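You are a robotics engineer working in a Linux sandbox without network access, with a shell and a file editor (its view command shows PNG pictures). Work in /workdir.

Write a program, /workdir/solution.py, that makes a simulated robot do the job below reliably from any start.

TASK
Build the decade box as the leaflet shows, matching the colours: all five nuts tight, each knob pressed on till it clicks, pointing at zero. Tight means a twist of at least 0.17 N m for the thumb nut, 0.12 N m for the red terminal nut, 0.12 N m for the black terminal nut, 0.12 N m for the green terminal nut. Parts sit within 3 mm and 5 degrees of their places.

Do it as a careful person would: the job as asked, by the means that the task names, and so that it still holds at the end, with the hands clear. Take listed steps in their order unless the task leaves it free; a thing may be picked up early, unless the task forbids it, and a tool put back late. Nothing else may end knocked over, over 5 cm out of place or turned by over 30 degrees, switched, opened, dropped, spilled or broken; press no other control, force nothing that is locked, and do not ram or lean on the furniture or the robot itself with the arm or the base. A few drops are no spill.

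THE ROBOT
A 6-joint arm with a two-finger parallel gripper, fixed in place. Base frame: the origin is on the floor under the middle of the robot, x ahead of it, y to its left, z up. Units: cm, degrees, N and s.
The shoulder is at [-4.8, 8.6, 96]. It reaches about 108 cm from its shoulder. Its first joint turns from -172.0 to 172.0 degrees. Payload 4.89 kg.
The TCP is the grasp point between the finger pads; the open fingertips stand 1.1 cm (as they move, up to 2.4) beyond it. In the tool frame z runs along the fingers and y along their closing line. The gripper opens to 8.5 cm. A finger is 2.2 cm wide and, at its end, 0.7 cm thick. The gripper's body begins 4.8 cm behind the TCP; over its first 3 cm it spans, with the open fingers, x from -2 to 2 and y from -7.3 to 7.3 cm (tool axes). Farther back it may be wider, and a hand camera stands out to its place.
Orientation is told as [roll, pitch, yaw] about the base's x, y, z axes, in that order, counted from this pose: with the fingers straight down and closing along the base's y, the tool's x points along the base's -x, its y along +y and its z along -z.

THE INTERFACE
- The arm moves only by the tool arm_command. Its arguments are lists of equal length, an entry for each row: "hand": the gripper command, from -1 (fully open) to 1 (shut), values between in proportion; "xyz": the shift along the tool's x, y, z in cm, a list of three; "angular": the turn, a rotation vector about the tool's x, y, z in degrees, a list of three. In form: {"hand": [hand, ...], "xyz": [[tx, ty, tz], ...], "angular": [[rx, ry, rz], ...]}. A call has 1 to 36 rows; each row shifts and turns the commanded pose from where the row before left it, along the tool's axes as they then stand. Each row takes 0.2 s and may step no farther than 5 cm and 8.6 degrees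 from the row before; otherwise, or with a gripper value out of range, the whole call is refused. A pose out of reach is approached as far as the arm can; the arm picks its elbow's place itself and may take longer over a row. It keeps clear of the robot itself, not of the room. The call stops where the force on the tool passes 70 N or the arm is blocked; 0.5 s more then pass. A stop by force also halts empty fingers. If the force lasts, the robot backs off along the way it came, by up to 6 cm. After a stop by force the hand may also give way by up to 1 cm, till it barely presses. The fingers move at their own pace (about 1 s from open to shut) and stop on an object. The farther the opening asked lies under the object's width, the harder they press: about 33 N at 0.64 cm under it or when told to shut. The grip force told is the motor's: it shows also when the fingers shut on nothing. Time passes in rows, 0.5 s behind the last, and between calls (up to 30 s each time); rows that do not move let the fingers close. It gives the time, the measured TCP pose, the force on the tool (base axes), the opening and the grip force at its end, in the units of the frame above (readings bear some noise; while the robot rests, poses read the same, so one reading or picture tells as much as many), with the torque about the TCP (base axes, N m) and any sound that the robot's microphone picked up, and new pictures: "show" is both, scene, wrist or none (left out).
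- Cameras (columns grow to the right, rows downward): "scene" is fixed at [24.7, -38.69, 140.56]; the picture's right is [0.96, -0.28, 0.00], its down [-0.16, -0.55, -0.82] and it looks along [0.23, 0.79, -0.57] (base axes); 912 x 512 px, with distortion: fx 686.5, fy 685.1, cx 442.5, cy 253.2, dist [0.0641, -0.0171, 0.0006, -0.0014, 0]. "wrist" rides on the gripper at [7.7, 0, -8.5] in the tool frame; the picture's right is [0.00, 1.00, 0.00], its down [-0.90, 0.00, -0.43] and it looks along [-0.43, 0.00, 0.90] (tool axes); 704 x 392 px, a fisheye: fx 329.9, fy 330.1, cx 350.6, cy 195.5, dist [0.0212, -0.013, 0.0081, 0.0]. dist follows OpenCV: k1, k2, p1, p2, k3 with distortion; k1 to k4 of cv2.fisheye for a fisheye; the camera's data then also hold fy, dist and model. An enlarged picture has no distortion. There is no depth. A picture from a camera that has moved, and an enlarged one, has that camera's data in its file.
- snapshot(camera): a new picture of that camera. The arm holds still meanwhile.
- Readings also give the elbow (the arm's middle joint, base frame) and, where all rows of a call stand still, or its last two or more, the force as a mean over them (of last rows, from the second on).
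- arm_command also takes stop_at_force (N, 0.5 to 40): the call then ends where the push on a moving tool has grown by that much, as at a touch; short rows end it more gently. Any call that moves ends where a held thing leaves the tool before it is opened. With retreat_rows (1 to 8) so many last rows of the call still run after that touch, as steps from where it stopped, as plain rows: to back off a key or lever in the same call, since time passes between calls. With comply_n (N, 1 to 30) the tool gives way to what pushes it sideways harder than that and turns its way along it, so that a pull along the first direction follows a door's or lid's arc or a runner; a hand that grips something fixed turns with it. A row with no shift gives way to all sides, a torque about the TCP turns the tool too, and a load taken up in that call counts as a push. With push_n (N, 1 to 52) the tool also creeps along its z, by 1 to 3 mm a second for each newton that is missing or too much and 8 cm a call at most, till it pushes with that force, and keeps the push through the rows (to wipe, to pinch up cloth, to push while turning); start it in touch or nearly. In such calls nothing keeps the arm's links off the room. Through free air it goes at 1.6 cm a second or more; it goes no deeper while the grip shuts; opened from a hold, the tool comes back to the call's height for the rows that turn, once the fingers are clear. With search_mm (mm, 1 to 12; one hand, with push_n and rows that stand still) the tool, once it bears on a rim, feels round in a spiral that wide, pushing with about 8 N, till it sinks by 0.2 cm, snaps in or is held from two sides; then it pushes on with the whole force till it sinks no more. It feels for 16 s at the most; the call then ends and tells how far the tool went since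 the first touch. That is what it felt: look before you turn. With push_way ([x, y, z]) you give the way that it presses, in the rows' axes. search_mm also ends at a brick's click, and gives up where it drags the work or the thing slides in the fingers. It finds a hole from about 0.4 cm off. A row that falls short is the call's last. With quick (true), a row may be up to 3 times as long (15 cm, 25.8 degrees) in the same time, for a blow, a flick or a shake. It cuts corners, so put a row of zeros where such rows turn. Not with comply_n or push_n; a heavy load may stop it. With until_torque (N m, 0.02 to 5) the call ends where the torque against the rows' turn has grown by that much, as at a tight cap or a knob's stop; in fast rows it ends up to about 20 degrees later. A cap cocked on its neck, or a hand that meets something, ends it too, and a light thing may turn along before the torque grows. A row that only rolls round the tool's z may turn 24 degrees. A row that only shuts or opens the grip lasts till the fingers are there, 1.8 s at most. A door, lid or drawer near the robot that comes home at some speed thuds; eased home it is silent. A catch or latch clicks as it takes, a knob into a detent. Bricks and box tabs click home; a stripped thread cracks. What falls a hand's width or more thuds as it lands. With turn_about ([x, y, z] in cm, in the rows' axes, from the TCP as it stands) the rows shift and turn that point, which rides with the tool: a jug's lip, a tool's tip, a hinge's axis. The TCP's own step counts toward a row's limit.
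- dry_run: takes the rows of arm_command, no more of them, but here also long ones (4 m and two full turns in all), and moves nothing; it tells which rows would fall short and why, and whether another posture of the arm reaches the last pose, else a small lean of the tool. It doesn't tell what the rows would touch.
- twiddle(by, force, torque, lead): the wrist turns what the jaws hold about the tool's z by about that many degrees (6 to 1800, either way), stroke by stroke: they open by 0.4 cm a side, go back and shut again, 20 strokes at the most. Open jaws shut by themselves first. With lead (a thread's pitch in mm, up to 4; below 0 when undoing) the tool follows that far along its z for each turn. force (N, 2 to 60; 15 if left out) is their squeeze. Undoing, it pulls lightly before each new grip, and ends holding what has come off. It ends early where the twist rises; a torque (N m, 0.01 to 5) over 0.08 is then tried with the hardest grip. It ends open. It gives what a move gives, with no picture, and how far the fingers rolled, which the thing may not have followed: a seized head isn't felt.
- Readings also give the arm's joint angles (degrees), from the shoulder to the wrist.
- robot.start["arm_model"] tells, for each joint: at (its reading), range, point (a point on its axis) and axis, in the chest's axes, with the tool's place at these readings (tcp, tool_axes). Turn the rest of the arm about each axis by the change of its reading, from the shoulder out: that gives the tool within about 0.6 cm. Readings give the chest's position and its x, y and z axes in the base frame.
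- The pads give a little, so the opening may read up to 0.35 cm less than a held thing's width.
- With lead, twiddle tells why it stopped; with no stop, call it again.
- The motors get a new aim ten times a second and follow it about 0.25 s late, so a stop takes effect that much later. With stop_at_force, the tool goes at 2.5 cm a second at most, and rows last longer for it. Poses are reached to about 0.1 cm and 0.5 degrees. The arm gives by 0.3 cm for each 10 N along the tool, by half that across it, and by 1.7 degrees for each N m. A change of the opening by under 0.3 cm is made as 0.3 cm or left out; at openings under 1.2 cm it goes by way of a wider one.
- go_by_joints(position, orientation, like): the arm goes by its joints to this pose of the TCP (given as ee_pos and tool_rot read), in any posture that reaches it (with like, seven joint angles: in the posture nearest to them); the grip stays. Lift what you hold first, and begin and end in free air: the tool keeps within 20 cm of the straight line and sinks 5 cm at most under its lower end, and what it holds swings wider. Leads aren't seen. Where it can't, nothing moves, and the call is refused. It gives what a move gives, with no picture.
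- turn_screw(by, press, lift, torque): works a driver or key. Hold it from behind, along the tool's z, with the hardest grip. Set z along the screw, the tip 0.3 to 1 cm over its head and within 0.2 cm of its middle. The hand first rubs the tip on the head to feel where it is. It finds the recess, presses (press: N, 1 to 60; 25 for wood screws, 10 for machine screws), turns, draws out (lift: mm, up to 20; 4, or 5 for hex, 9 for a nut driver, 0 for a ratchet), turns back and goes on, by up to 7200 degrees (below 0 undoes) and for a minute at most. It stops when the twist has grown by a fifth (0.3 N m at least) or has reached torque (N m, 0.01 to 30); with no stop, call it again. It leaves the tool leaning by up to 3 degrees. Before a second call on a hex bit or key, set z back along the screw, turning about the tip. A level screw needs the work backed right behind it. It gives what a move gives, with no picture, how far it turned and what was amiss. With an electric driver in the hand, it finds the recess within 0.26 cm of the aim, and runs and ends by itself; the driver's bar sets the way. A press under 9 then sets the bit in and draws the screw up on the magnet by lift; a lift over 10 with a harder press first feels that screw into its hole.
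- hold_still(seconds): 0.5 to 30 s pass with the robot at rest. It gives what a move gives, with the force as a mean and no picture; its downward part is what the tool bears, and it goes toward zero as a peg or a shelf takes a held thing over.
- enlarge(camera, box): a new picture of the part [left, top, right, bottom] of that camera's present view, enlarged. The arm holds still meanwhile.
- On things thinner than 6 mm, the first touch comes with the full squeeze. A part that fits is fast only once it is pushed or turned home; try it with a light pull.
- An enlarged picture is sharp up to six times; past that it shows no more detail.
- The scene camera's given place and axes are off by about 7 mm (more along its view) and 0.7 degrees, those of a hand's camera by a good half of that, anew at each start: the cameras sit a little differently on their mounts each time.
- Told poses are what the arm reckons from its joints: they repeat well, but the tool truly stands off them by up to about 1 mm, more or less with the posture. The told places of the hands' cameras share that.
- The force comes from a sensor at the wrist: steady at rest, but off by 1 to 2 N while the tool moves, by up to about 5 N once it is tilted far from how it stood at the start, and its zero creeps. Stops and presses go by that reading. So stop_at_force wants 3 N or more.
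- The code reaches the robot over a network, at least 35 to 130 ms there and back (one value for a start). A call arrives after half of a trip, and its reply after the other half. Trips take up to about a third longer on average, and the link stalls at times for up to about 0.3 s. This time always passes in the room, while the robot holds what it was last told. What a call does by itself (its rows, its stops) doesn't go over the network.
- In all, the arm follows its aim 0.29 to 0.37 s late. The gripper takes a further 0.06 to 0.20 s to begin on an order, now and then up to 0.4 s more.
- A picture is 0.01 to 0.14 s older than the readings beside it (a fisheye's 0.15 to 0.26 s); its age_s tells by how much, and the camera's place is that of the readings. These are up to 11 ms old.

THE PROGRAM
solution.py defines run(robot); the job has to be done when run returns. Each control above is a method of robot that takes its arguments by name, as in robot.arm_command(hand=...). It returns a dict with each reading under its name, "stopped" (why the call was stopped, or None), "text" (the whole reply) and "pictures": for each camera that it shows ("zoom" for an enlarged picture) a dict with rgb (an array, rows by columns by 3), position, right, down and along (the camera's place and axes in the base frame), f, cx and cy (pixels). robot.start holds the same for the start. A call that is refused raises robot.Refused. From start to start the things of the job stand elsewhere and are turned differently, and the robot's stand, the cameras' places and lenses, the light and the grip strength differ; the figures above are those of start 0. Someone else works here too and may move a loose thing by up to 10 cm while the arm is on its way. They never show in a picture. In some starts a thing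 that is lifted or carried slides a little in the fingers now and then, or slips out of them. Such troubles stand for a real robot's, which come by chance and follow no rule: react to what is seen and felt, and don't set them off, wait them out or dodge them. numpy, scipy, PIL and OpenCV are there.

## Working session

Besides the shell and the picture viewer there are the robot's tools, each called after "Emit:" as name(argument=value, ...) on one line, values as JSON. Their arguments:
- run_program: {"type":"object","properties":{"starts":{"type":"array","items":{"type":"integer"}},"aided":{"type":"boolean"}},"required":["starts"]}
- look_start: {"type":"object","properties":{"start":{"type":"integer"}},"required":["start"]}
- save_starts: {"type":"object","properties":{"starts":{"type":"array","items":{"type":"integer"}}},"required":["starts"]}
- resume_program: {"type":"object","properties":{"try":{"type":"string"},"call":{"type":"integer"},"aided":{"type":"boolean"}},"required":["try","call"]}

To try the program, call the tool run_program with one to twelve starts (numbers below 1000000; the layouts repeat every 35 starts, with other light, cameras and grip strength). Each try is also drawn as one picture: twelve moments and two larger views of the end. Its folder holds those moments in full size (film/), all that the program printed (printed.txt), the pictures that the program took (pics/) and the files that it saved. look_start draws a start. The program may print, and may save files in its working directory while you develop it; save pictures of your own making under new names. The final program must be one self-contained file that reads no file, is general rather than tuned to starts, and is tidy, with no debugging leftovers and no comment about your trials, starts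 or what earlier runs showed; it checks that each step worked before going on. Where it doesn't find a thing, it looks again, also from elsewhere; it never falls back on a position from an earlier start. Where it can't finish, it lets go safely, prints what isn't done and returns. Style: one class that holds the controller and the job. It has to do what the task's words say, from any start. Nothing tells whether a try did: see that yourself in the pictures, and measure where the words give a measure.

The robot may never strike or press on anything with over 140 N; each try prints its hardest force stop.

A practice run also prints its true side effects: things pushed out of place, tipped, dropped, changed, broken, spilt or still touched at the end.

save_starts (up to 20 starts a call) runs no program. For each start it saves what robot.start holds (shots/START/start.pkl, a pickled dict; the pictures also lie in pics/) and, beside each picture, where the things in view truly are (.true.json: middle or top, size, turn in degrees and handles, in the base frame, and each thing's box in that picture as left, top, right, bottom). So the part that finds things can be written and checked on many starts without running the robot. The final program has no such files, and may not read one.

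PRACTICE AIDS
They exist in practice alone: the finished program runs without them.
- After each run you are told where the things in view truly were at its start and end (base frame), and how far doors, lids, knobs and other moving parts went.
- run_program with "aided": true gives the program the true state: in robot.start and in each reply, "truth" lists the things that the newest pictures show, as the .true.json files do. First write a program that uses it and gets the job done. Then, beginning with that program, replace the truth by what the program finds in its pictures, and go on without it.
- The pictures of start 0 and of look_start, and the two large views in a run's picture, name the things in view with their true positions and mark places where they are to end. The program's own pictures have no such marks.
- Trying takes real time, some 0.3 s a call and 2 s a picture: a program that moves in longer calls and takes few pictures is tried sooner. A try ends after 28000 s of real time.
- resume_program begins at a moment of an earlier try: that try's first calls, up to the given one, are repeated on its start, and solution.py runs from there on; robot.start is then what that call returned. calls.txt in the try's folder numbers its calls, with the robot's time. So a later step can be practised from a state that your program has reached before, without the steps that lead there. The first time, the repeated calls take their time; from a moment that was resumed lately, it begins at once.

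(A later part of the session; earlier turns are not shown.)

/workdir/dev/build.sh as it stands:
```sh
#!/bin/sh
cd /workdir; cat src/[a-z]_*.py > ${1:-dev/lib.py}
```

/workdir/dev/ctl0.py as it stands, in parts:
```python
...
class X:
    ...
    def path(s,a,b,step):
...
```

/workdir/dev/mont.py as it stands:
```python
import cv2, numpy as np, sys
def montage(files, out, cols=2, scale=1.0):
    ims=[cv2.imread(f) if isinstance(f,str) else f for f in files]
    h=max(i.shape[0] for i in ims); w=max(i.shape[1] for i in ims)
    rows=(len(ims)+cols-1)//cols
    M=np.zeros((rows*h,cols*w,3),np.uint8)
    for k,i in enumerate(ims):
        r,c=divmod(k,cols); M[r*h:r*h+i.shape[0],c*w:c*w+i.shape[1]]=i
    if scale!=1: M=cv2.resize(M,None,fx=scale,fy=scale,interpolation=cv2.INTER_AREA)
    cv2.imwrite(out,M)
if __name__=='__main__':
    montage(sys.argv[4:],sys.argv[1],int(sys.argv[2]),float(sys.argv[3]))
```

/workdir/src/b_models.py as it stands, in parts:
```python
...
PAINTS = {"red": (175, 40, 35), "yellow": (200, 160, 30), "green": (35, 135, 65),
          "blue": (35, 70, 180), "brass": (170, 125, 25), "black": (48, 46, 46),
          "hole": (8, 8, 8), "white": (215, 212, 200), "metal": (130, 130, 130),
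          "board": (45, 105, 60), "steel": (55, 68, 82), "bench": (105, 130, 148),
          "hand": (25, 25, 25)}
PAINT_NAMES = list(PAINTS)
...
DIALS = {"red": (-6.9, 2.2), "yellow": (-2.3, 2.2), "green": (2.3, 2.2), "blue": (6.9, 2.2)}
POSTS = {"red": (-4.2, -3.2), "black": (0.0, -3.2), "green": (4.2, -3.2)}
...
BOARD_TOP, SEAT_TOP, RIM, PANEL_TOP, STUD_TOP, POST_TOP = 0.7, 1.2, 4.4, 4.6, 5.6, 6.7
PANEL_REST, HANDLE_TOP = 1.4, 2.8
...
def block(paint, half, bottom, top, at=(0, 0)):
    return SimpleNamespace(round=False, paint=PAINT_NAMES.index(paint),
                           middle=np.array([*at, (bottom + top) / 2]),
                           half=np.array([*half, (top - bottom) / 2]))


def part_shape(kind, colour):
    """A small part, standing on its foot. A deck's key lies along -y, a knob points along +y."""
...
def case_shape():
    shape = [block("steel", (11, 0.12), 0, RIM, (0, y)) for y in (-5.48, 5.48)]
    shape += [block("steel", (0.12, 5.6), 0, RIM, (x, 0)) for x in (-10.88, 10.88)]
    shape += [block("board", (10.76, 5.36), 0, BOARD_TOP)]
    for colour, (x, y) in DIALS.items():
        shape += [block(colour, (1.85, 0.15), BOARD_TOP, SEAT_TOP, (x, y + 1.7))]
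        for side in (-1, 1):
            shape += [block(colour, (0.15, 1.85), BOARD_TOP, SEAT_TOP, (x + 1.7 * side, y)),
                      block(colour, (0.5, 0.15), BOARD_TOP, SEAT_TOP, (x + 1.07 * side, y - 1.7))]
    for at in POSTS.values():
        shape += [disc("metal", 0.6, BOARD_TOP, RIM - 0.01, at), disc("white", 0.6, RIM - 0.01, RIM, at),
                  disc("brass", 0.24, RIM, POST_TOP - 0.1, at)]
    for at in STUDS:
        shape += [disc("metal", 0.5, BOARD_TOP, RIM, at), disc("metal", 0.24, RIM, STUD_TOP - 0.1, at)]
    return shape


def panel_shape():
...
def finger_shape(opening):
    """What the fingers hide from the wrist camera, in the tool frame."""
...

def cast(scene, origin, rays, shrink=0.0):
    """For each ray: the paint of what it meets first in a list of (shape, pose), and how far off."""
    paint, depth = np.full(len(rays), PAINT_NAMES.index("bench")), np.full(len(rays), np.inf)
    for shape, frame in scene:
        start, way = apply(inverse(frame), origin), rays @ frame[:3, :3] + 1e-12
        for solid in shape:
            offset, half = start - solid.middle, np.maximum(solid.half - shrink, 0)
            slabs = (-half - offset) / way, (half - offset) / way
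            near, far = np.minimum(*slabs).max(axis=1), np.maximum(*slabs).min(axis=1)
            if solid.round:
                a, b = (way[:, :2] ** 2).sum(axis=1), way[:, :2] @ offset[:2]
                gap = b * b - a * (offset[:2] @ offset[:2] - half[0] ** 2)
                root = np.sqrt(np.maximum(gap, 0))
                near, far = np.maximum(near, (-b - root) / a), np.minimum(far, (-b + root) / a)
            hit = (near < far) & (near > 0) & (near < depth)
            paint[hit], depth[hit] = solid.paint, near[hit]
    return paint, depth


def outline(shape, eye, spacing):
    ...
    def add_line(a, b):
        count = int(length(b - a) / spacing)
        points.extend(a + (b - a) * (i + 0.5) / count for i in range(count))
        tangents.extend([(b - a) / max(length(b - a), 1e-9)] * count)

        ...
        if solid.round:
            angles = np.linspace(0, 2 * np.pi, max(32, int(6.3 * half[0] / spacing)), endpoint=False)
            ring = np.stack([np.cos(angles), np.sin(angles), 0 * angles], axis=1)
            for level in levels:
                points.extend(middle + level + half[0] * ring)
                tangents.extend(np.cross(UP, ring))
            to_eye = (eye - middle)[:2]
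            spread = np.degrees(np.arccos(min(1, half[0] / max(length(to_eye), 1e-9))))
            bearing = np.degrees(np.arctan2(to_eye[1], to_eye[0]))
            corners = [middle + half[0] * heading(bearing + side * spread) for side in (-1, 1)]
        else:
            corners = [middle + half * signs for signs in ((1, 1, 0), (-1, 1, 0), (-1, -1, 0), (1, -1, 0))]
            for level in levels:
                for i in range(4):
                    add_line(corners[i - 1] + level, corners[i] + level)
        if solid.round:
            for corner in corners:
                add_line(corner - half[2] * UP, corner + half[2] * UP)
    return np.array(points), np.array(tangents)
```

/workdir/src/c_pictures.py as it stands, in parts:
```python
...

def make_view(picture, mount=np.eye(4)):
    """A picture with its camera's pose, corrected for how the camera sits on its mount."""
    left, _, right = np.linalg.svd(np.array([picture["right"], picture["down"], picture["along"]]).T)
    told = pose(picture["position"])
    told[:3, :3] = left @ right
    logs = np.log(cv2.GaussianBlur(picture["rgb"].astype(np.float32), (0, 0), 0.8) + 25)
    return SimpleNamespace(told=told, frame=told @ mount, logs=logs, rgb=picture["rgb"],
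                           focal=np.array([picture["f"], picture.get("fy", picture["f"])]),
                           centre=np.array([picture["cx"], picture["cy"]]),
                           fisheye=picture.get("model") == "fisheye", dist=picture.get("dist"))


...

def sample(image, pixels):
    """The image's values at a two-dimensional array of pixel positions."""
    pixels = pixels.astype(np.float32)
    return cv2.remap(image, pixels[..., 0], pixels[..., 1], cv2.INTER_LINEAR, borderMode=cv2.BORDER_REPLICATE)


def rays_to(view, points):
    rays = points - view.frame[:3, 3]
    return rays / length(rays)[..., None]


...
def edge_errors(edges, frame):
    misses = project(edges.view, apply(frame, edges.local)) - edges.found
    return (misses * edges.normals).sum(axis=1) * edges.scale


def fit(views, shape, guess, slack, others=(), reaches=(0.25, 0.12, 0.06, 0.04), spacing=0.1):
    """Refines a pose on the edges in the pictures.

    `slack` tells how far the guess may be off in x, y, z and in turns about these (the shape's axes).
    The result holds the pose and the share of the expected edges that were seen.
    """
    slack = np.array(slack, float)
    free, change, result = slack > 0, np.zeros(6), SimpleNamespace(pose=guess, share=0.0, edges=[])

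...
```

View /workdir/view/m1.png

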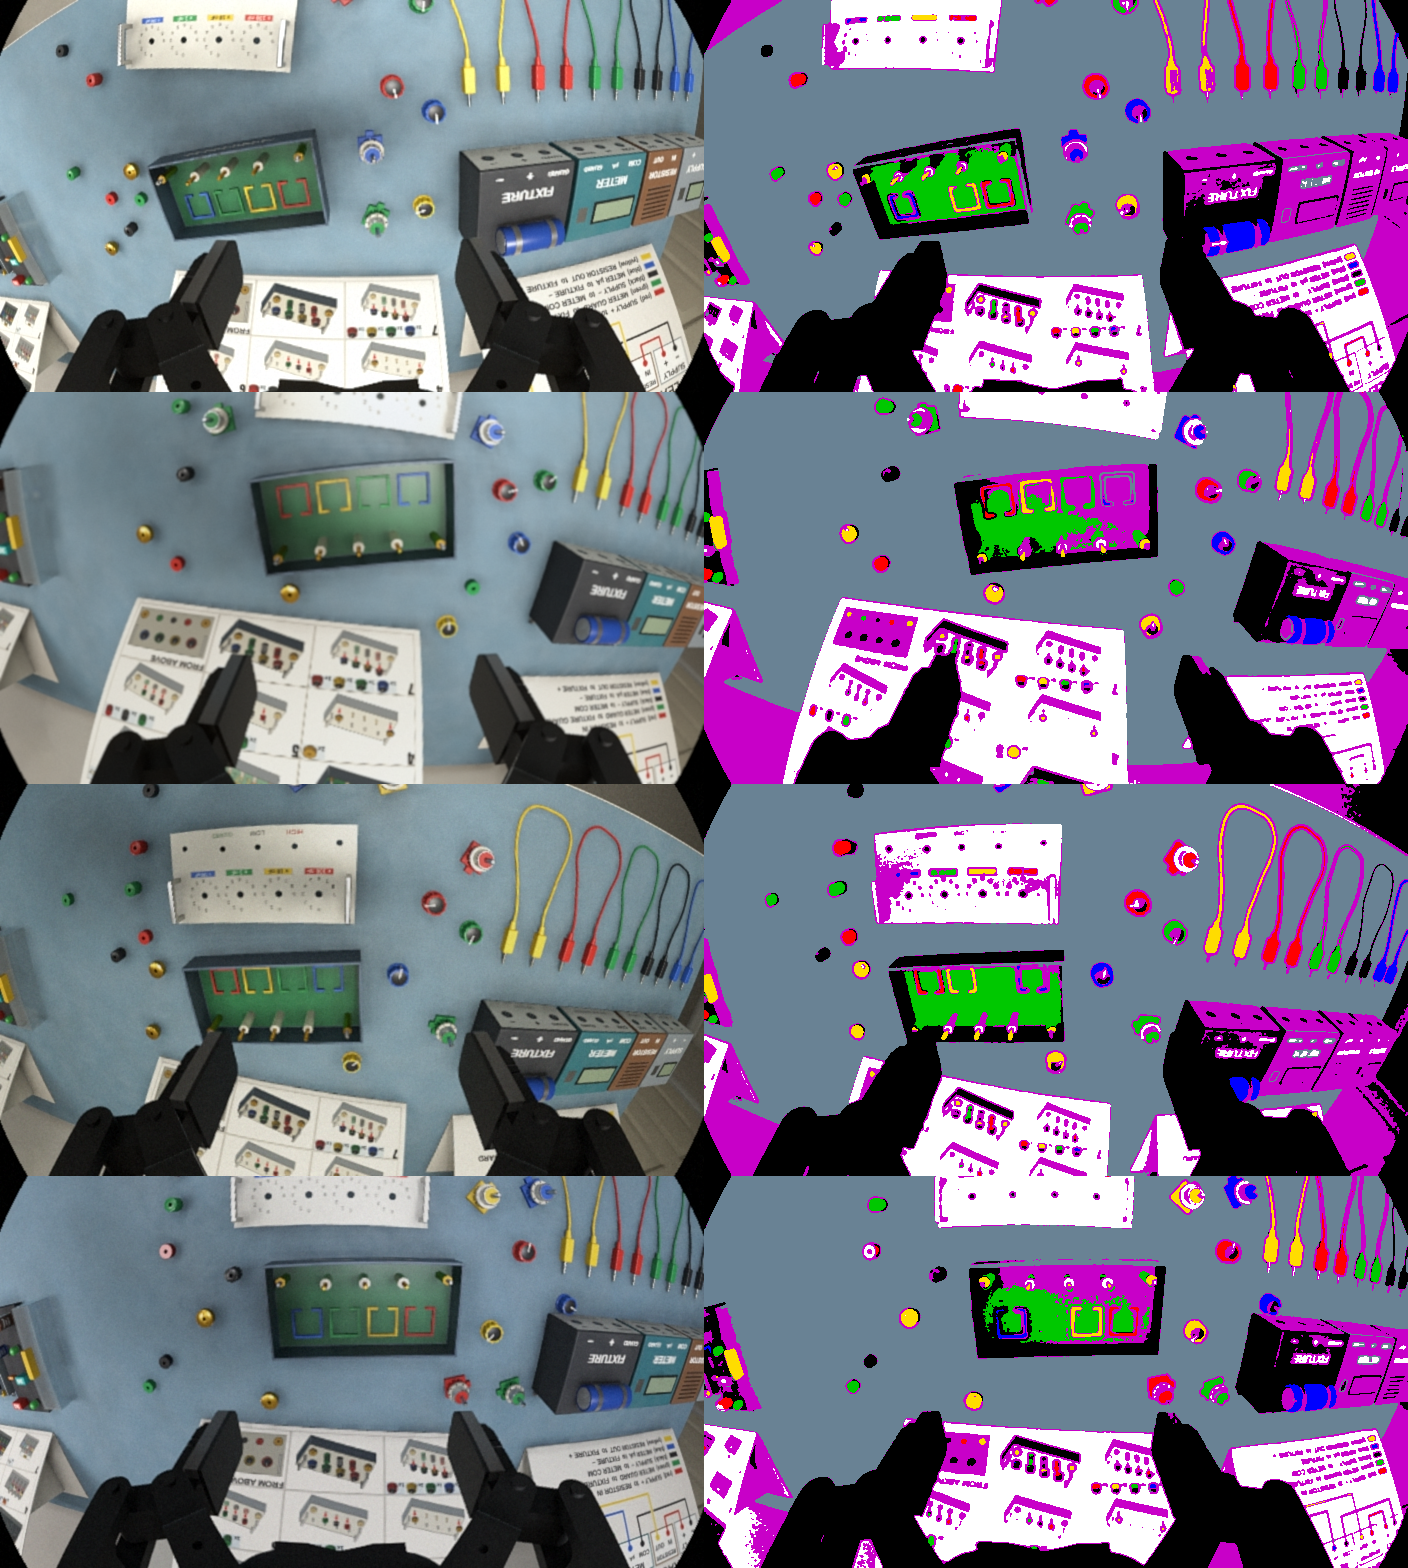

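```bash
cd /workdir; cat > src/a_geometry.py <<'EOF'
"""Builds the decade box: switch decks, dial panel, thumb nuts, collars, terminal nuts, knobs.

Units are cm, degrees and N. A pose is a 4 x 4 matrix in the base frame. Things are modelled as
stacks of cylinders and boxes, and are found by matching those models to the wrist pictures.
A step that goes wrong raises RuntimeError; the robot then looks round afresh and tries it again.
"""
from types import SimpleNamespace

import cv2
import numpy as np
from scipy import ndimage
from scipy.optimize import least_squares
from scipy.spatial.transform import Rotation

# ---------------------------------------------------------------- geometry

UP = np.array([0.0, 0.0, 1.0])
FINGERS_DOWN = np.diag([-1.0, 1.0, -1.0, 1.0])


def pose(xyz=(0, 0, 0), yaw=0.0, turn=(0, 0, 0)):
    """The pose at xyz, turned by the rotation vector `turn` and then by yaw about z."""
    out = np.eye(4)
    out[:3, :3] = (Rotation.from_euler("z", yaw, degrees=True)
                   * Rotation.from_rotvec(turn, degrees=True)).as_matrix()
    out[:3, 3] = xyz
    return out


def shifted(frame, shift):
    out = frame.copy()
    out[:3, 3] += shift
    return out


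def apply(frame, points):
    return np.asarray(points, float) @ frame[:3, :3].T + frame[:3, 3]


def inverse(frame):
    return np.linalg.inv(frame)


def turn_of(frame):
    return Rotation.from_matrix(frame[:3, :3]).as_rotvec(degrees=True)


def yaw_of(frame):
    return np.degrees(np.arctan2(-frame[0, 1], frame[1, 1]))


def tilt_of(frame):
    return np.degrees(np.arccos(np.clip(frame[2, 2], -1, 1)))


def wrap(angle):
    return (angle + 180) % 360 - 180


def heading(angle):
    return np.array([np.cos(np.radians(angle)), np.sin(np.radians(angle)), 0.0])


def bearing_of(vector):
    return np.degrees(np.arctan2(vector[1], vector[0]))


def length(vector):
    return np.linalg.norm(vector, axis=-1)


def grid(half_x, half_y, step):
    """Level offsets that fill a rectangle about the origin, as an array of rows by columns by 3."""
    xs, ys = (step * np.arange(-round(h / step), round(h / step) + 1) for h in (half_x, half_y))
    x, y = np.meshgrid(xs, ys, indexing="ij")
    return np.stack([x, y, 0 * x], axis=-1)


def peaks(score, spacing, least):
    """The indices of the local maxima of a map, the highest first."""
    cells = np.argwhere((score == ndimage.maximum_filter(score, spacing)) & (score > least))
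    return [tuple(cell) for cell in cells[np.argsort(-score[tuple(cells.T)])]]


EOF
python3 - <<'EOF'
s=open('src/b_models.py').read()
s=s.replace('''            bearing = np.degrees(np.arctan2(to_eye[1], to_eye[0]))
            corners = [middle + half[0] * heading(bearing + side * spread) for side in (-1, 1)]
''','''            for side in (-1, 1):
                flank = middle + half[0] * heading(bearing_of(to_eye) + side * spread)
                add_line(flank - half[2] * UP, flank + half[2] * UP)
''').replace('''        if solid.round:
            for corner in corners:
                add_line(corner - half[2] * UP, corner + half[2] * UP)
''','')
s=s.replace('''def cast(scene''','''def bounds(shape):
    """The middle of a shape and the radius of a ball that holds it."""
    low = np.min([solid.middle - solid.half for solid in shape], axis=0)
    high = np.max([solid.middle + solid.half for solid in shape], axis=0)
    return (low + high) / 2, length(high - low) / 2


def cast(scene''')
open('src/b_models.py','w').write(s)
s=open('src/c_pictures.py').read()
s=s[:s.index('def make_view')]+'''LOOKS = ("bench", "red", "yellow", "green", "blue", "dark", "light", "grey")
LIKENESS = np.array([                                   # how well each look suits each paint
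    [-1, 1, -1, -1, -1, 0.1, 0, 0.1],                   # red
    [-1, -1, 1, -1, -1, 0.1, 0, 0.1],                   # yellow
    [-1, -1, -1, 1, -1, 0.1, 0, 0.1],                   # green
    [-1, -1, -1, -1, 1, 0.1, 0, 0.1],                   # blue
    [-1, -1, 1, -1, -1, 0.1, 0, 0.1],                   # brass
    [-1, -0.5, -0.5, -0.5, -0.5, 1, 0, 0.5],            # black
    [-0.3, 0, 0, 0, 0, 1, -0.3, 0.3],                   # hole
    [-1, -0.3, -0.3, -0.3, -0.3, -0.5, 1, 0.5],         # white
    [-0.3, 0, 0, 0, 0, 0.5, 0.8, 0.8],                  # metal
    [-1, -1, -1, 1, -1, 0.3, -0.5, 0.3],                # board
    [-0.3, -1, -1, -0.5, -0.5, 1, -0.5, 0.3],           # steel
    [1, -0.7, -0.7, -0.7, -0.7, -0.4, -0.4, 0]])        # bench


def classify(rgb):
    """The look of each pixel, once exposure and colour cast are evened out on the bench mat."""
    rgb = cv2.GaussianBlur(rgb.astype(np.float32), (0, 0), 0.6) + 4
    r, g, b = np.moveaxis(rgb, 2, 0)
    bluish = (b > 1.12 * r) & (b < 1.7 * r) & (g > 1.04 * r) & (g > 60) & (g > 0.75 * b)
    ratio = rgb / (np.median(rgb[bluish], axis=0) if bluish.mean() > 0.03 else PAINTS["bench"])
    log_r, log_g, log_b = np.moveaxis(np.log(ratio), 2, 0)
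    even = ratio * PAINTS["bench"]
    r, g, b = np.moveaxis(even, 2, 0)
    rules = [(np.hypot(log_r - log_g, log_b - log_g) < 0.11) & (log_g > -0.55) & (log_g < 0.35),
             (r > 1.3 * np.maximum(g, b) + 4) & (g - b < 0.35 * (r - b)),
             (np.minimum(r, g) > 1.3 * b + 5) & (r > 0.92 * g),
             g > 1.12 * np.maximum(r, b) + 3,
             (b > 1.27 * g + 5) & (b > 1.55 * r),
             even.max(axis=2) < 80,
             even.min(axis=2) > 145]
    return np.select(rules, range(len(rules)), LOOKS.index("grey")).astype(np.uint8)


def make_view(picture, mount, blinds=()):
    """A picture with its camera's pose, corrected for how the camera sits on its mount."""
    left, _, right = np.linalg.svd(np.array([picture["right"], picture["down"], picture["along"]]).T)
    told = pose(picture["position"])
    told[:3, :3] = left @ right
    logs = np.log(cv2.GaussianBlur(picture["rgb"].astype(np.float32), (0, 0), 0.8) + 25)
    return SimpleNamespace(told=told, frame=told @ mount, logs=logs, looks=classify(picture["rgb"]),
                           focal=np.array([picture["f"], picture.get("fy", picture["f"])]),
                           centre=np.array([picture["cx"], picture["cy"]]), blinds=list(blinds),
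                           fisheye=picture["dist"] if picture.get("model") == "fisheye" else None)


def project(view, points):
    local = apply(inverse(view.frame), points)
    flat = local[..., :2] / np.maximum(local[..., 2:], 1e-3)
    if view.fisheye is not None:
        r = np.maximum(length(flat), 1e-9)
        angle = np.arctan(r)
        flat *= (angle / r * np.polyval([*view.fisheye[::-1], 1], angle * angle))[..., None]
    return flat * view.focal + view.centre


def in_picture(view, pixels, margin=2):
    inside = ((pixels > margin) & (pixels < np.array(view.looks.shape[::-1]) - 1 - margin)).all(axis=-1)
    return inside if view.fisheye is None else inside & (length(pixels - view.centre) < 1.05 * view.focal[0])


def looks_at(view, pixels):
    rows, columns = view.looks.shape
    cells = np.rint(np.clip(pixels, 0, (columns - 1, rows - 1))).astype(int)
    return view.looks[cells[..., 1], cells[..., 0]]


def shows(view, points, look):
    """Which of the points are seen against that look."""
    pixels = project(view, points)
    return in_picture(view, pixels) & (looks_at(view, pixels) == LOOKS.index(look))


'''+s[s.index('def sample'):]
s=s.replace('''def fit(views''','''def fit(views''')
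open('src/c_pictures.py','w').write(s)
s=open('src/b_models.py').read().replace('"bench": (105, 130, 148)','"bench": (112, 134, 145)'); open('src/b_models.py','w').write(s)
EOF
cat > src/d_finding.py <<'EOF'
def likeness(view, shape, frame, others, offsets):
    """How much the view looks like the shape on the bench, from -1 to 1, at each offset of its pose.

    The result is None where too little of the shape would be in sight.
    """
    middle, radius = bounds(shape)
    centre, eye, step = apply(frame, middle), view.frame[:3, 3], (radius + 0.3) / (14 if radius < 5 else 40)
    if not in_picture(view, project(view, centre)):
        return None
    plane = np.linalg.svd([centre - eye])[2][1:]
    points = centre + grid(radius + 0.3, radius + 0.3, step)[..., :2] @ plane
    paint, depth = cast([(shape, frame)], eye, rays_to(view, points.reshape(-1, 3)))
    inside = np.isfinite(depth)
    near = (ndimage.distance_transform_edt(~inside.reshape(points.shape[:2])) <= max(1.5, 0.6 / step)).ravel()
    points, paint, depth, inside = points.reshape(-1, 3)[near], paint[near], depth[near], inside[near]
    pixels = project(view, points)
    cover = cast([*others, *view.blinds], eye, rays_to(view, points))[1]
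    seen = in_picture(view, pixels) & np.where(inside, cover > depth, np.isinf(cover))
    if seen[inside].mean() < 0.6 or seen[~inside].mean() < 0.2:
        return None
    weights = seen * np.where(inside, 0.6 / seen[inside].sum(), 0.4 / seen[~inside].sum())
    shifts = project(view, centre + offsets) - project(view, centre)
    return LIKENESS[paint, looks_at(view, pixels + shifts[:, None])] @ weights


def match(views, shape, frames, others, reach, step):
    """The best of these poses, shifted by up to `reach`, as (score, pose), on the views that agree best."""
    offsets, best = grid(reach, reach, step).reshape(-1, 3), (-1.0, frames[0])
    for frame in frames:
        scores = [likeness(view, shape, frame, others, offsets) for view in views]
        scores = [score for score in scores if score is not None]
        if scores:
            top = np.sort(scores, axis=0)[-4:]
            score = top.sum(axis=0) / max(len(top), min(len(views), 1.5))
            if score.max() > best[0]:
                best = score.max(), shifted(frame, offsets[score.argmax()])
    return best


# ---------------------------------------------------------------- finding the things

def find_plate(views, shape, centre, face, look, others=()):
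    """The pose of the panel or the case, by its broad face that lies `face` above its origin, or None."""
    step, candidates = 0.5, []
    ground, cells = centre + grid(60, 60, step), grid(14, 14, step)
    for view in views:
        filled = shows(view, ground + face * UP, look).astype(np.float32)
        bare = shows(view, ground + face * UP, "bench").astype(np.float32)
        scores = []
        for yaw in range(0, 180, 6):
            outside = (abs(apply(pose(yaw=-yaw), cells))[..., :2] - (10.8, 5.4)).max(axis=2)
            body, rim = outside < 0, (outside > 0.5) & (outside < 2.5)
            scores.append(cv2.filter2D(filled, -1, body / body.sum() - rim / rim.sum())
                          + cv2.filter2D(bare, -1, 0.3 * rim / rim.sum() - body / body.sum()))
        score, turn = np.max(scores, axis=0), 6 * np.argmax(scores, axis=0)
        candidates += [(score[cell], ground[cell], turn[cell]) for cell in peaks(score, 25, 0.3)[:2]]
    for _, place, yaw in sorted(candidates, key=lambda candidate: -candidate[0])[:5]:
        results = []
        for flip in (0, 180):
            frames = [pose(place, yaw + flip + change) for change in range(-6, 7, 3)]
            guess = match(views, shape, frames, others, 2.0, 0.5)[1]
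            result = fit(views, shape, guess, (2, 2, 2, 0, 0, 6), others, (1.0, 0.6, 0.3, 0.15), 0.4)
            results.append((colours_agree(views, result.pose, shape), result.share, result.pose))
        agreement, share, frame = max(results, key=lambda result: result[0])
        if agreement > 0.15 and share > 0.35:
            return frame
    return None


def colours_agree(views, frame, shape):
    """The share of the shape's red, yellow and blue marks that the best view shows in their places."""
    marks = [solid for solid in shape if PAINT_NAMES[solid.paint] in ("red", "yellow", "blue")]
    return max(np.mean([shows(view, apply(frame, mark.middle + mark.half * UP), PAINT_NAMES[mark.paint])
                        for mark in marks]) for view in views)


def standing(part, place, step):
    """The poses of a part that stands on its foot at this place, `step` degrees apart."""
    return [pose(place, yaw) for yaw in (range(0, 360, step) if part.keyed else [0])]


def find_parts(views, ground, parts, others):
    """Sets the pose of each of these parts on the bench, or None where it isn't found."""
    step, matches = length(ground[1, 0] - ground[0, 0]), []
    for look in {part.look for part in parts}:
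        votes = np.sort([ndimage.gaussian_filter(shows(view, ground + 0.8 * UP, look).astype(float), 0.8 / step)
                         for view in views], axis=0)[-3:].mean(axis=0)
        bare = np.max([shows(view, ground, "bench") for view in views], axis=0).astype(float)
        votes *= ndimage.uniform_filter(bare, round(7 / step)) > 0.35
        kinds = {part.kind: part for part in parts if part.look == look}
        for cell in peaks(votes, round(2.4 / step), 0.12)[:30]:
            for kind, part in kinds.items():
                frames = standing(part, ground[cell], 30)[:3 if kind == "deck" else 1]
                matches.append((*match(views, part.shape, frames, others, 1.2, 0.2), look, kind))
    for part in parts:
        part.pose = None
    for score, frame, look, kind in sorted(matches, key=lambda found: -found[0]):
        wanting = [part for part in parts if part.pose is None and (part.look, part.kind) == (look, kind)]
        taken = any(length((part.pose - frame)[:2, 3]) < 2 for part in parts if part.pose is not None)
        if wanting and not taken and score > 0.4:
            part = wanting[0]
            part.score, part.pose = match(views, part.shape, standing(part, frame[:3, 3], 15), others, 0.3, 0.1)


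def sit_of_camera(views, panel):
    """How the camera sits on its mount, and the panel's true pose, from views of it from several sides."""
    shape = panel_shape()
    fits = [fit([view], shape, panel, (2, 2, 2, 3, 3, 3), (), (1.0, 0.6, 0.3, 0.12, 0.06, 0.04), 0.2)
            for view in views]
    seen = [result.edges[0] for result in fits if result.share > 0.6]
    if len(seen) < 3:
        raise RuntimeError("the panel wasn't seen clearly enough to calibrate the camera")

    def unpack(values):
        return pose(values[:3], turn=values[3:6]), panel @ pose(values[6:9], values[9])

    def cost(values):
        mount, frame = unpack(values)
        for edges in seen:
            edges.view.frame = edges.view.told @ mount
        return np.concatenate([*(edge_errors(edges, frame)[edges.good] / 0.03 for edges in seen), values[:6]])

    return unpack(least_squares(cost, np.zeros(10), loss="soft_l1").x)


def height_map(views, ground, known):
    """How high unknown things may stand on each cell: up to where some view sees the bench behind."""
    heights, unseen = np.full(ground.shape[:2], 30.0), np.ones(ground.shape[:2], bool)
    for level in (*np.arange(0, 4, 0.5), *range(4, 30)):
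        points = ground[unseen] + level * UP
        clear = np.any([shows(view, points, "bench") for view in views], axis=0)
        heights[unseen] = np.where(clear, level, 30.0)
        unseen[unseen] = ~clear
    bench = ndimage.binary_opening(heights == 0, iterations=3)
    heights[np.cumsum(bench, axis=0) == 0] = 0
    for shape, frame in known:
        under = np.min([gaps([(shape, frame)], ground + level * UP) for level in (0.5, 1.5)], axis=0) < 1.0
        heights[under] = 0
    return ndimage.grey_opening(heights, size=2), bench


EOF
python3 - <<'EOF'
s=open('/workdir/src/b_models.py').read()
s=s.replace('''def cast(scene''','''def gaps(scene, points):
    """How far each point is from the nearest solid in a list of (shape, pose); below zero inside."""
    gap = np.full(points.shape[:-1], np.inf)
    for shape, frame in scene:
        local = apply(inverse(frame), points)
        for solid in shape:
            beyond = abs(local - solid.middle) - solid.half
            if solid.round:
                beyond[..., 0] = length((local - solid.middle)[..., :2]) - solid.half[0]
                beyond[..., 1] = -np.inf
            gap = np.minimum(gap, length(np.maximum(beyond, 0)) + np.minimum(beyond.max(axis=-1), 0))
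    return gap


def cast(scene''')
open('/workdir/src/b_models.py','w').write(s)
EOF
dev/build.sh
cat > dev/t2.py <<'EOF'
import sys,pickle,time,glob
sys.path.insert(0,'/workdir/dev')
from lib import *
np.set_printoptions(precision=2,suppress=True,linewidth=170)
def tool_of(r):
    R=np.eye(4); R[:3,:3]=Rotation.from_euler('xyz',r['tool_rot'],degrees=True).as_matrix(); return shifted(R@FINGERS_DOWN,r['ee_pos'])
NAMES={'deck':'switch deck','knob':'pointer knob','collar':'terminal collar','nut':'terminal nut','thumb':'thumb nut'}
def parts():
    P=[('deck',c) for c in DIALS]+[('thumb','brass')]*2+[(k,c) for k in('collar','nut') for c in POSTS]+[('knob',c) for c in DIALS]
    return [SimpleNamespace(kind=k,colour=c,shape=part_shape(k,c),keyed=k in('deck','knob'),look={'brass':'yellow','black':'dark'}.get(c,c),pose=None) for k,c in P]
maps=[]
for R in sys.argv[1:]:
    L=pickle.load(open(R+'/log.pkl','rb')); T={}
    for x in L:
        for t in x[3] or []: T[(t['name'],tuple(t['centre']))]=t
    V=[make_view(p,np.eye(4),[(finger_shape(r['gripper_width']),tool_of(r))]) for tag,p,r,t in L]
    t0=time.time(); c=np.array([*L[1][2]['ee_pos'][:2],75.4]); panel=find_plate(V[:2],panel_shape(),c,0.2,'light'); t1=time.time()
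    print(R,'panel',panel[:3,3],yaw_of(panel),t1-t0,[(t['centre'],t['yaw']) for t in T.values() if 'dial' in t['name']])
    mount,panel=sit_of_camera(V[8:],panel); t2=time.time(); print(' mount',mount[:3,3],turn_of(mount),'panel',panel[:3,3],yaw_of(panel),t2-t1)
    for v in V: v.frame=v.told@mount
    z=panel[2,3]-PANEL_REST; c=np.array([*panel[:2,3],z]); S=V[1:8]
    case=find_plate(S,case_shape(),c,BOARD_TOP,'green'); t3=time.time(); print(' case',case[:3,3],yaw_of(case),t3-t2,[(t['centre'],t['yaw']) for t in T.values() if 'case' in t['name']])
    W=pose(c,yaw_of(panel)+90)@pose([12,0,0]); ground=apply(W,grid(40,55,0.4)); P=parts()
    others=[([block('steel',(11,5.6),0,RIM)],case),([block('white',(11,5.6),0,0.2)],panel)]
    find_parts(S,ground,P,others); t4=time.time(); print(' parts',t4-t3)
    for p in P:
        if p.pose is None: print('   MISSING',p.kind,p.colour); continue
        c=[t for t in T.values() if t['name']==(p.colour+' ' if p.kind!='thumb' else '')+NAMES[p.kind]]
        m=apply(p.pose,[0,-0.35*(p.kind=='deck'),0]); t=min(c,key=lambda t:length(m[:2]-t['centre'][:2])) if c else None
        print('  ',p.kind,p.colour,'%.2f'%p.score,(m[:2]-t['centre'][:2]) if t else m[:2],'%.0f'%wrap(yaw_of(p.pose)-t['yaw']) if t and p.keyed else '',end=';')
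    H,b=height_map(S,ground,others+[(p.shape,p.pose) for p in P if p.pose is not None]); print('\n map',time.time()-t4)
    im=cv2.applyColorMap(np.clip(np.sqrt(H/30)*255,0,255).astype(np.uint8),cv2.COLORMAP_JET); im[H==0]=(90,90,90); im[b]=(160,160,160); maps.append(im)
from mont import montage
montage([cv2.resize(m,None,fx=2.5,fy=2.5,interpolation=0) for m in maps],'view/m1.png',2,1.0)
EOF
python3 dev/t2.py runs/016_start*
```

```text
runs/016_start1 panel [53.28 36.06 74.82] -104.31275285916088 0.9118139743804932 [([53.4, 36.3, 76.8], -105.0)]
 mount [ 0.04  0.42 -0.36] [0.26 0.12 0.3 ] panel [53.45 36.33 75.41] -104.68022293583864 0.5843443870544434
 case [74.44 36.1  74.05] -89.9915713437399 5.091783046722412 [([74.5, 36.2, 77.3], -90.0)]
 parts 6.420778274536133
   deck red 0.74 [-0.08 -0.04] 0;   deck yellow 0.72 [-0.12 -0.14] -2;   deck green 0.77 [-0.11 -0.1 ] -2;   deck blue 0.75 [-0.25 -0.07] 2;   thumb brass 0.79 [-0.15 -0.05] ;   thumb brass 0.78 [-0.16 -0.05] ;   collar red 0.78 [-0.03 -0.1 ] ;   MISSING collar black
   collar green 0.83 [-0.09 -0.09] ;   nut red 0.80 [-0.13 -0.12] ;   MISSING nut black
   nut green 0.84 [-0.14 -0.04] ;   knob red 0.70 [-0.06 -0.11] -10;   knob yellow 0.65 [-0.22 -0.18] 2;   knob green 0.67 [55.27 61.17] ;   knob blue 0.76 [68.28 61.31] ;
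 map 1.0557782649993896
runs/016_start2 panel [53.78 36.8  76.5 ] -90.10569192268521 0.866163969039917 [([53.7, 36.3, 76.8], -90.0)]
 mount [-0.39 -0.38 -0.18] [ 0.36 -0.47  0.06] panel [53.72 36.22 75.45] -90.51383118206866 0.6022927761077881
 case [69.32 37.2  74.1 ] 101.77571966007864 5.061267375946045 [([69.3, 37.5, 77.3], 102.0)]
 parts 6.842422246932983
   deck red 0.67 [ 0.07 -0.31] -10;   deck yellow 0.70 [ 0.06 -0.24] -3;   deck green 0.77 [-0.05 -0.21] -1;   deck blue 0.75 [ 0.01 -0.23] 0;   thumb brass 0.77 [-0.22 -0.16] ;   thumb brass 0.74 [-0.13 -0.32] ;   collar red 0.75 [-0.08 -0.39] ;   collar black 0.56 [31.69 35.82] ;   collar green 0.80 [ 0.08 -0.39] ;   nut red 0.75 [-0.2  -0.14] ;   nut black -1.00 [ 8.03 10.45] ;   nut green 0.83 [-0.07 -0.21] ;   knob red 0.65 [ 0.08 -0.27] 8;   knob yellow 0.65 [-0.04 -0.44] -74;   knob green 0.70 [61.63 60.25] ;   knob blue 0.70 [70.21 58.48] ;
 map 1.0691485404968262
runs/016_start3 panel [49.95 54.24 75.94] -85.89155142741721 0.8661205768585205 [([50.3, 54.7, 76.8], -86.0)]
 mount [0.14 0.11 0.23] [-0.11 -0.24  0.03] panel [50.33 54.65 75.48] -85.8102414373229 0.6079328060150146
 case [65.68 56.91 74.14] 97.86284623126393 5.069386959075928 [([65.6, 57.1, 77.3], 98.0)]
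 parts 6.363474607467651
   deck red 0.74 [-0.11 -0.12] -6;   deck yellow 0.74 [-0.08 -0.2 ] 7;   deck green 0.72 [-0.09 -0.22] 2;   deck blue 0.76 [ 0.01 -0.15] 3;   thumb brass 0.79 [-0.07 -0.1 ] ;   thumb brass 0.77 [-0.11 -0.1 ] ;   collar red 0.79 [ 0.06 -0.04] ;   MISSING collar black
   collar green 0.83 [ 0.03 -0.17] ;   nut red 0.79 [-0.06 -0.02] ;   MISSING nut black
   nut green 0.86 [ 0.04 -0.04] ;   knob red 0.64 [-0.08 -0.19] 79;   knob yellow 0.65 [ 0.14 -0.1 ] -114;   knob green 0.72 [54.6  80.33] ;   knob blue 0.75 [61.2  72.13] ;
 map 0.9583885669708252
runs/016_start4 panel [53.16 50.15 74.2 ] -91.86067237008527 0.859565258026123 [([53.3, 50.5, 76.8], -92.0)]
 mount [ 0.29  0.4  -0.89] [-0.41 -0.11 -0.06] panel [53.3  50.45 75.48] -91.77113505645397 0.5827207565307617
 case [68.45 54.05 74.06] -89.26240977334041 5.0060131549835205 [([68.5, 54.2, 77.3], -89.0)]
 parts 6.847186088562012
   deck red 0.73 [-0.3 -0.1] 3;   deck yellow 0.75 [-0.04 -0.14] -7;   deck green 0.73 [-0.26 -0.21] -3;   deck blue 0.79 [-0.08 -0.2 ] -3;   thumb brass 0.79 [-0.11 -0.17] ;   thumb brass 0.79 [-0.28 -0.14] ;   collar red 0.77 [-0.05 -0.18] ;   MISSING collar black
   collar green 0.81 [-0.08 -0.18] ;   nut red 0.78 [ 0.   -0.07] ;   MISSING nut black
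   nut green 0.84 [-0.11 -0.11] ;   knob red 0.68 [-0.09 -0.18] -6;   knob yellow 0.68 [-0.18 -0.2 ] -1;   knob green 0.71 [43.87 73.06] ;   knob blue 0.70 [67.35 82.04] ;
 map 1.0338754653930664
```

```bash
cd /workdir; python3 - <<'EOF'
s=open('/workdir/src/d_finding.py').read()
old=s[s.index("        votes = np.sort([ndimage"):s.index("        kinds = {part.kind")]
new='''        spots = [shows(view, ground + 0.8 * UP, look).astype(float) for view in views]
        spots = [ndimage.gaussian_filter(spot, 0.8 / step) - ndimage.gaussian_filter(spot, 2.0 / step) for spot in spots]
        votes = np.sort(spots, axis=0)[-3:].mean(axis=0) * (ndimage.uniform_filter(bare, round(7 / step)) > 0.35)
'''
s=s.replace(old,new).replace('''    for look in {part.look''','''    bare = np.max([shows(view, ground, "bench") for view in views], axis=0).astype(float)
    for look in {part.look''').replace("0.12)[:30]","0.08)[:30]")
open('/workdir/src/d_finding.py','w').write(s)
EOF
dev/build.sh; python3 dev/t2.py runs/016_start* | grep -o -E "MISSING.*|(collar|nut) black[^;]*;|parts.*"
```

```text
parts 7.125396728515625
collar black 0.85 [29.42  3.18] ;
nut black 0.62 [-4.11 49.78] ;
parts 7.10874080657959
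collar black 0.83 [ 22.34 -13.29] ;
nut black 0.64 [ 4.18 48.27] ;
parts 7.9880993366241455
collar black 0.86 [22.27 -7.05] ;
nut black 0.64 [ 2.88 52.23] ;
parts 7.52653956413269
collar black 0.82 [-11.47  12.3 ] ;
nut black -1.00 [6.07 4.74] ;
```

View /workdir/view/m1.png

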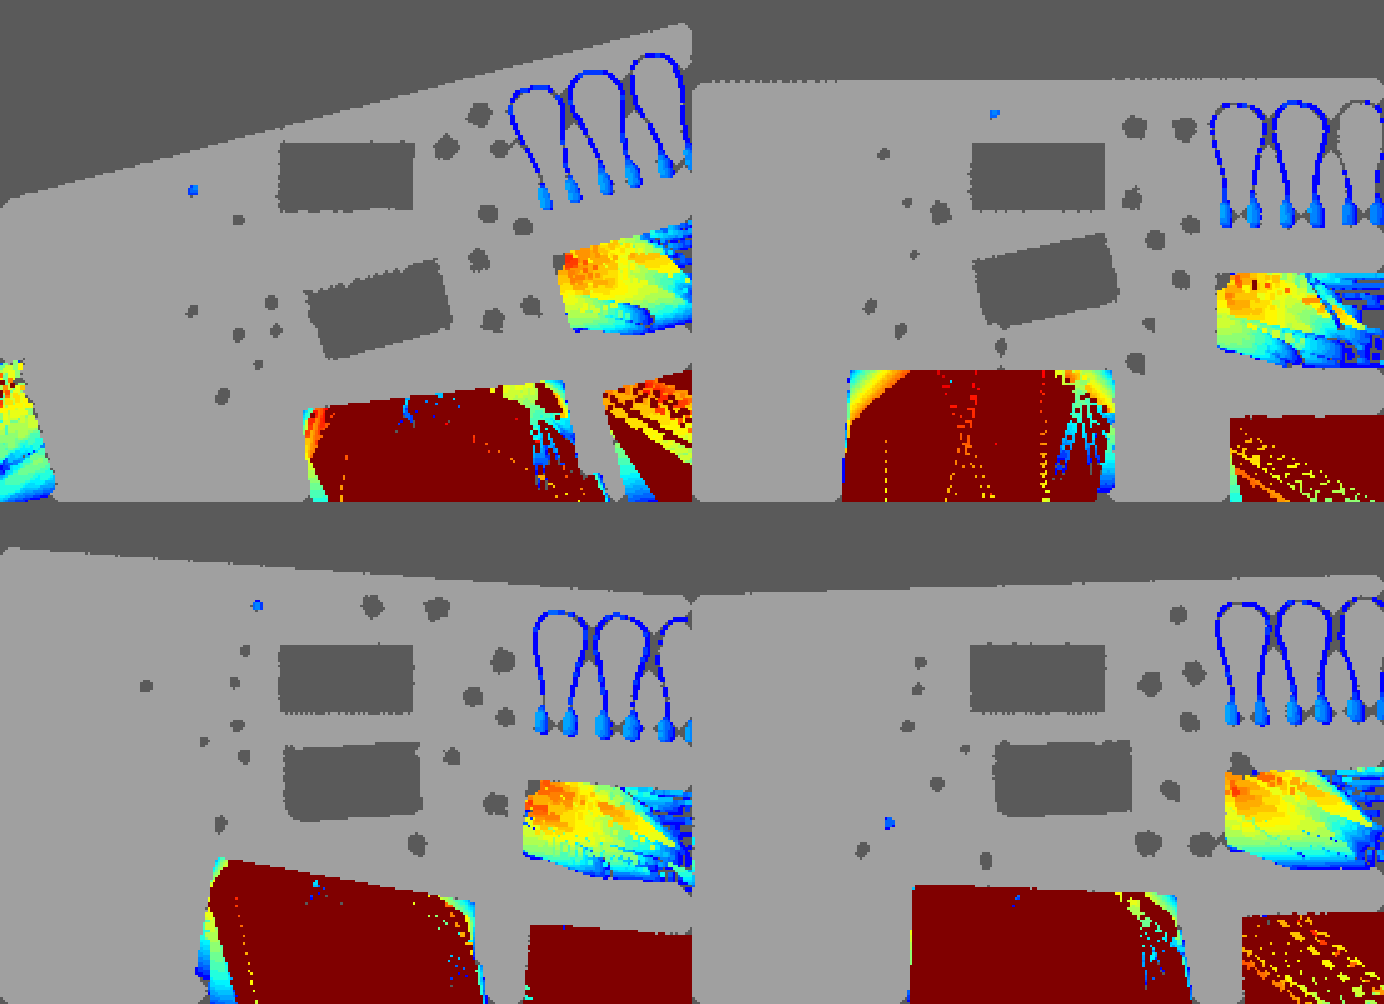

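```bash
cd /workdir; python3 - <<'EOF'
s=open('/workdir/src/d_finding.py').read()
old=s[s.index("def find_parts"):s.index("def sit_of_camera")]
new='''def find_parts(views, ground, parts, others):
    """Sets the pose of each of these parts on the bench, or None where it isn't found."""
    step = length(ground[1, 0] - ground[0, 0])
    bare = np.max([shows(view, ground, "bench") for view in views], axis=0).astype(float)
    amid_bench = ndimage.uniform_filter(bare, round(7 / step)) > 0.35
    for look in {part.look for part in parts}:
        alike, places = [part for part in parts if part.look == look], []
        spots = [shows(view, ground + 0.8 * UP, look).astype(float) for view in views]
        spots = [-ndimage.gaussian_laplace(spot, 0.9 / step) * (0.9 / step) ** 2 for spot in spots]
        for cell in peaks(np.sort(spots, axis=0)[-4:].mean(axis=0) * amid_bench, round(2.4 / step), 0.1)[:30]:
            found = [match(views, part.shape, standing(part, ground[cell], 30)[:3], others, 1.2, 0.2) for part in alike]
            places.append((max(found, key=lambda each: each[0]), found))
        kept = []
        for (score, frame), found in sorted(places, key=lambda place: -place[0][0]):
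            if score > 0.4 and all(length((frame - other)[:2, 3]) > 2.2 for other, _ in kept):
                kept.append((frame, found))
        scores = np.array([[score for score, _ in found] for _, found in kept]).reshape(-1, len(alike))
        DEBUG(look, [p.kind for p in alike], kept, scores)
        for part in alike:
            part.pose = None
        for row, column in zip(*linear_sum_assignment(np.maximum(scores - 0.4, 0) ** 2, maximize=True)):
            if scores[row, column] > 0.4:
                part, place = alike[column], kept[row][1][column][1][:3, 3]
                part.score, part.pose = match(views, part.shape, standing(part, place, 15), others, 0.3, 0.1)


'''
s=s.replace(old,new)
s=s.replace("max(1.5, 0.6 / step)","max(1.5, 0.4 / step)")
s=s.replace("    return ndimage.grey_opening(heights, size=2), bench","    return ndimage.grey_closing(heights, size=3), bench")
open('/workdir/src/d_finding.py','w').write(s)
s=open('/workdir/src/a_geometry.py').read().replace("import least_squares","import least_squares, linear_sum_assignment"); open('/workdir/src/a_geometry.py','w').write(s)
s=open('/workdir/src/c_pictures.py').read()
s=s.replace("[1, -0.7, -0.7, -0.7, -0.7, -0.4, -0.4, 0]])        # bench","[1, -1, -1, -1, -1, -1, -0.5, 0]])                  # bench")
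s=s.replace('''    rules = [(np.hypot(log_r - log_g, log_b - log_g) < 0.11) & (log_g > -0.55) & (log_g < 0.35),
''','''    mat = (np.hypot(log_r - log_g, log_b - log_g) < 0.11) & (log_g > -0.55) & (log_g < 0.35)
    rules = [ndimage.binary_opening(mat, np.ones((3, 3))),
''')
open('/workdir/src/c_pictures.py','w').write(s)
s=open('/workdir/dev/t2.py').read()
s=s.replace("maps=[]","""maps=[]
import lib
def DEBUG(look,kinds,kept,scores):
    if look in('dark','red'): print('   >',look,kinds,[(k[0][:2,3].round(0).tolist(),x.round(2).tolist()) for k,x in zip(kept,scores)][:6])
lib.DEBUG=DEBUG""")
open('/workdir/dev/t2.py','w').write(s)
EOF
dev/build.sh; python3 dev/t2.py runs/016_start[14] | grep -o -E "MISSING.*|(collar|nut) black[^;]*;|parts.*|   >.*"
```

```text
   > dark ['collar', 'nut'] [([79.0, 15.0], [0.82, 0.77]), ([50.0, 12.0], [0.68, 0.5]), ([74.0, 25.0], [0.58, 0.6]), ([77.0, 25.0], [0.59, 0.6]), ([75.0, 65.0], [0.52, 0.48]), ([74.0, 47.0], [0.46, 0.5])]
   > red ['deck', 'collar', 'nut', 'knob'] [([73.0, 13.0], [0.23, 0.71, 0.61, 0.34]), ([56.0, 18.0], [0.24, 0.64, 0.69, 0.34]), ([53.0, 53.0], [0.66, 0.36, 0.29, 0.29]), ([65.0, 57.0], [0.48, 0.39, 0.39, 0.62]), ([66.0, 76.0], [0.37, 0.56, 0.49, 0.38]), ([66.0, 81.0], [0.28, 0.56, 0.49, 0.37])]
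parts 10.300122261047363
collar black 0.82 [29.42  3.18] ;
nut black 0.62 [-4.73  9.83] ;
   > dark ['collar', 'nut'] [([64.0, 38.0], [0.81, 0.73]), ([76.0, 26.0], [0.81, 0.64]), ([64.0, -6.0], [0.51, 0.5]), ([70.0, 80.0], [0.48, 0.44]), ([70.0, 94.0], [0.43, 0.4])]
   > red ['deck', 'collar', 'nut', 'knob'] [([60.0, 29.0], [0.26, 0.68, 0.6, 0.36]), ([50.0, 32.0], [0.24, 0.62, 0.67, 0.32]), ([80.0, 67.0], [0.64, 0.42, 0.38, 0.37]), ([61.0, 74.0], [0.49, 0.41, 0.37, 0.59]), ([61.0, 95.0], [0.3, 0.56, 0.5, 0.35]), ([61.0, 91.0], [0.32, 0.53, 0.48, 0.34])]
parts 10.272983312606812
collar black 0.81 [-0.24 -0.15] ;
nut black 0.75 [-0.17 -0.2 ] ;
```

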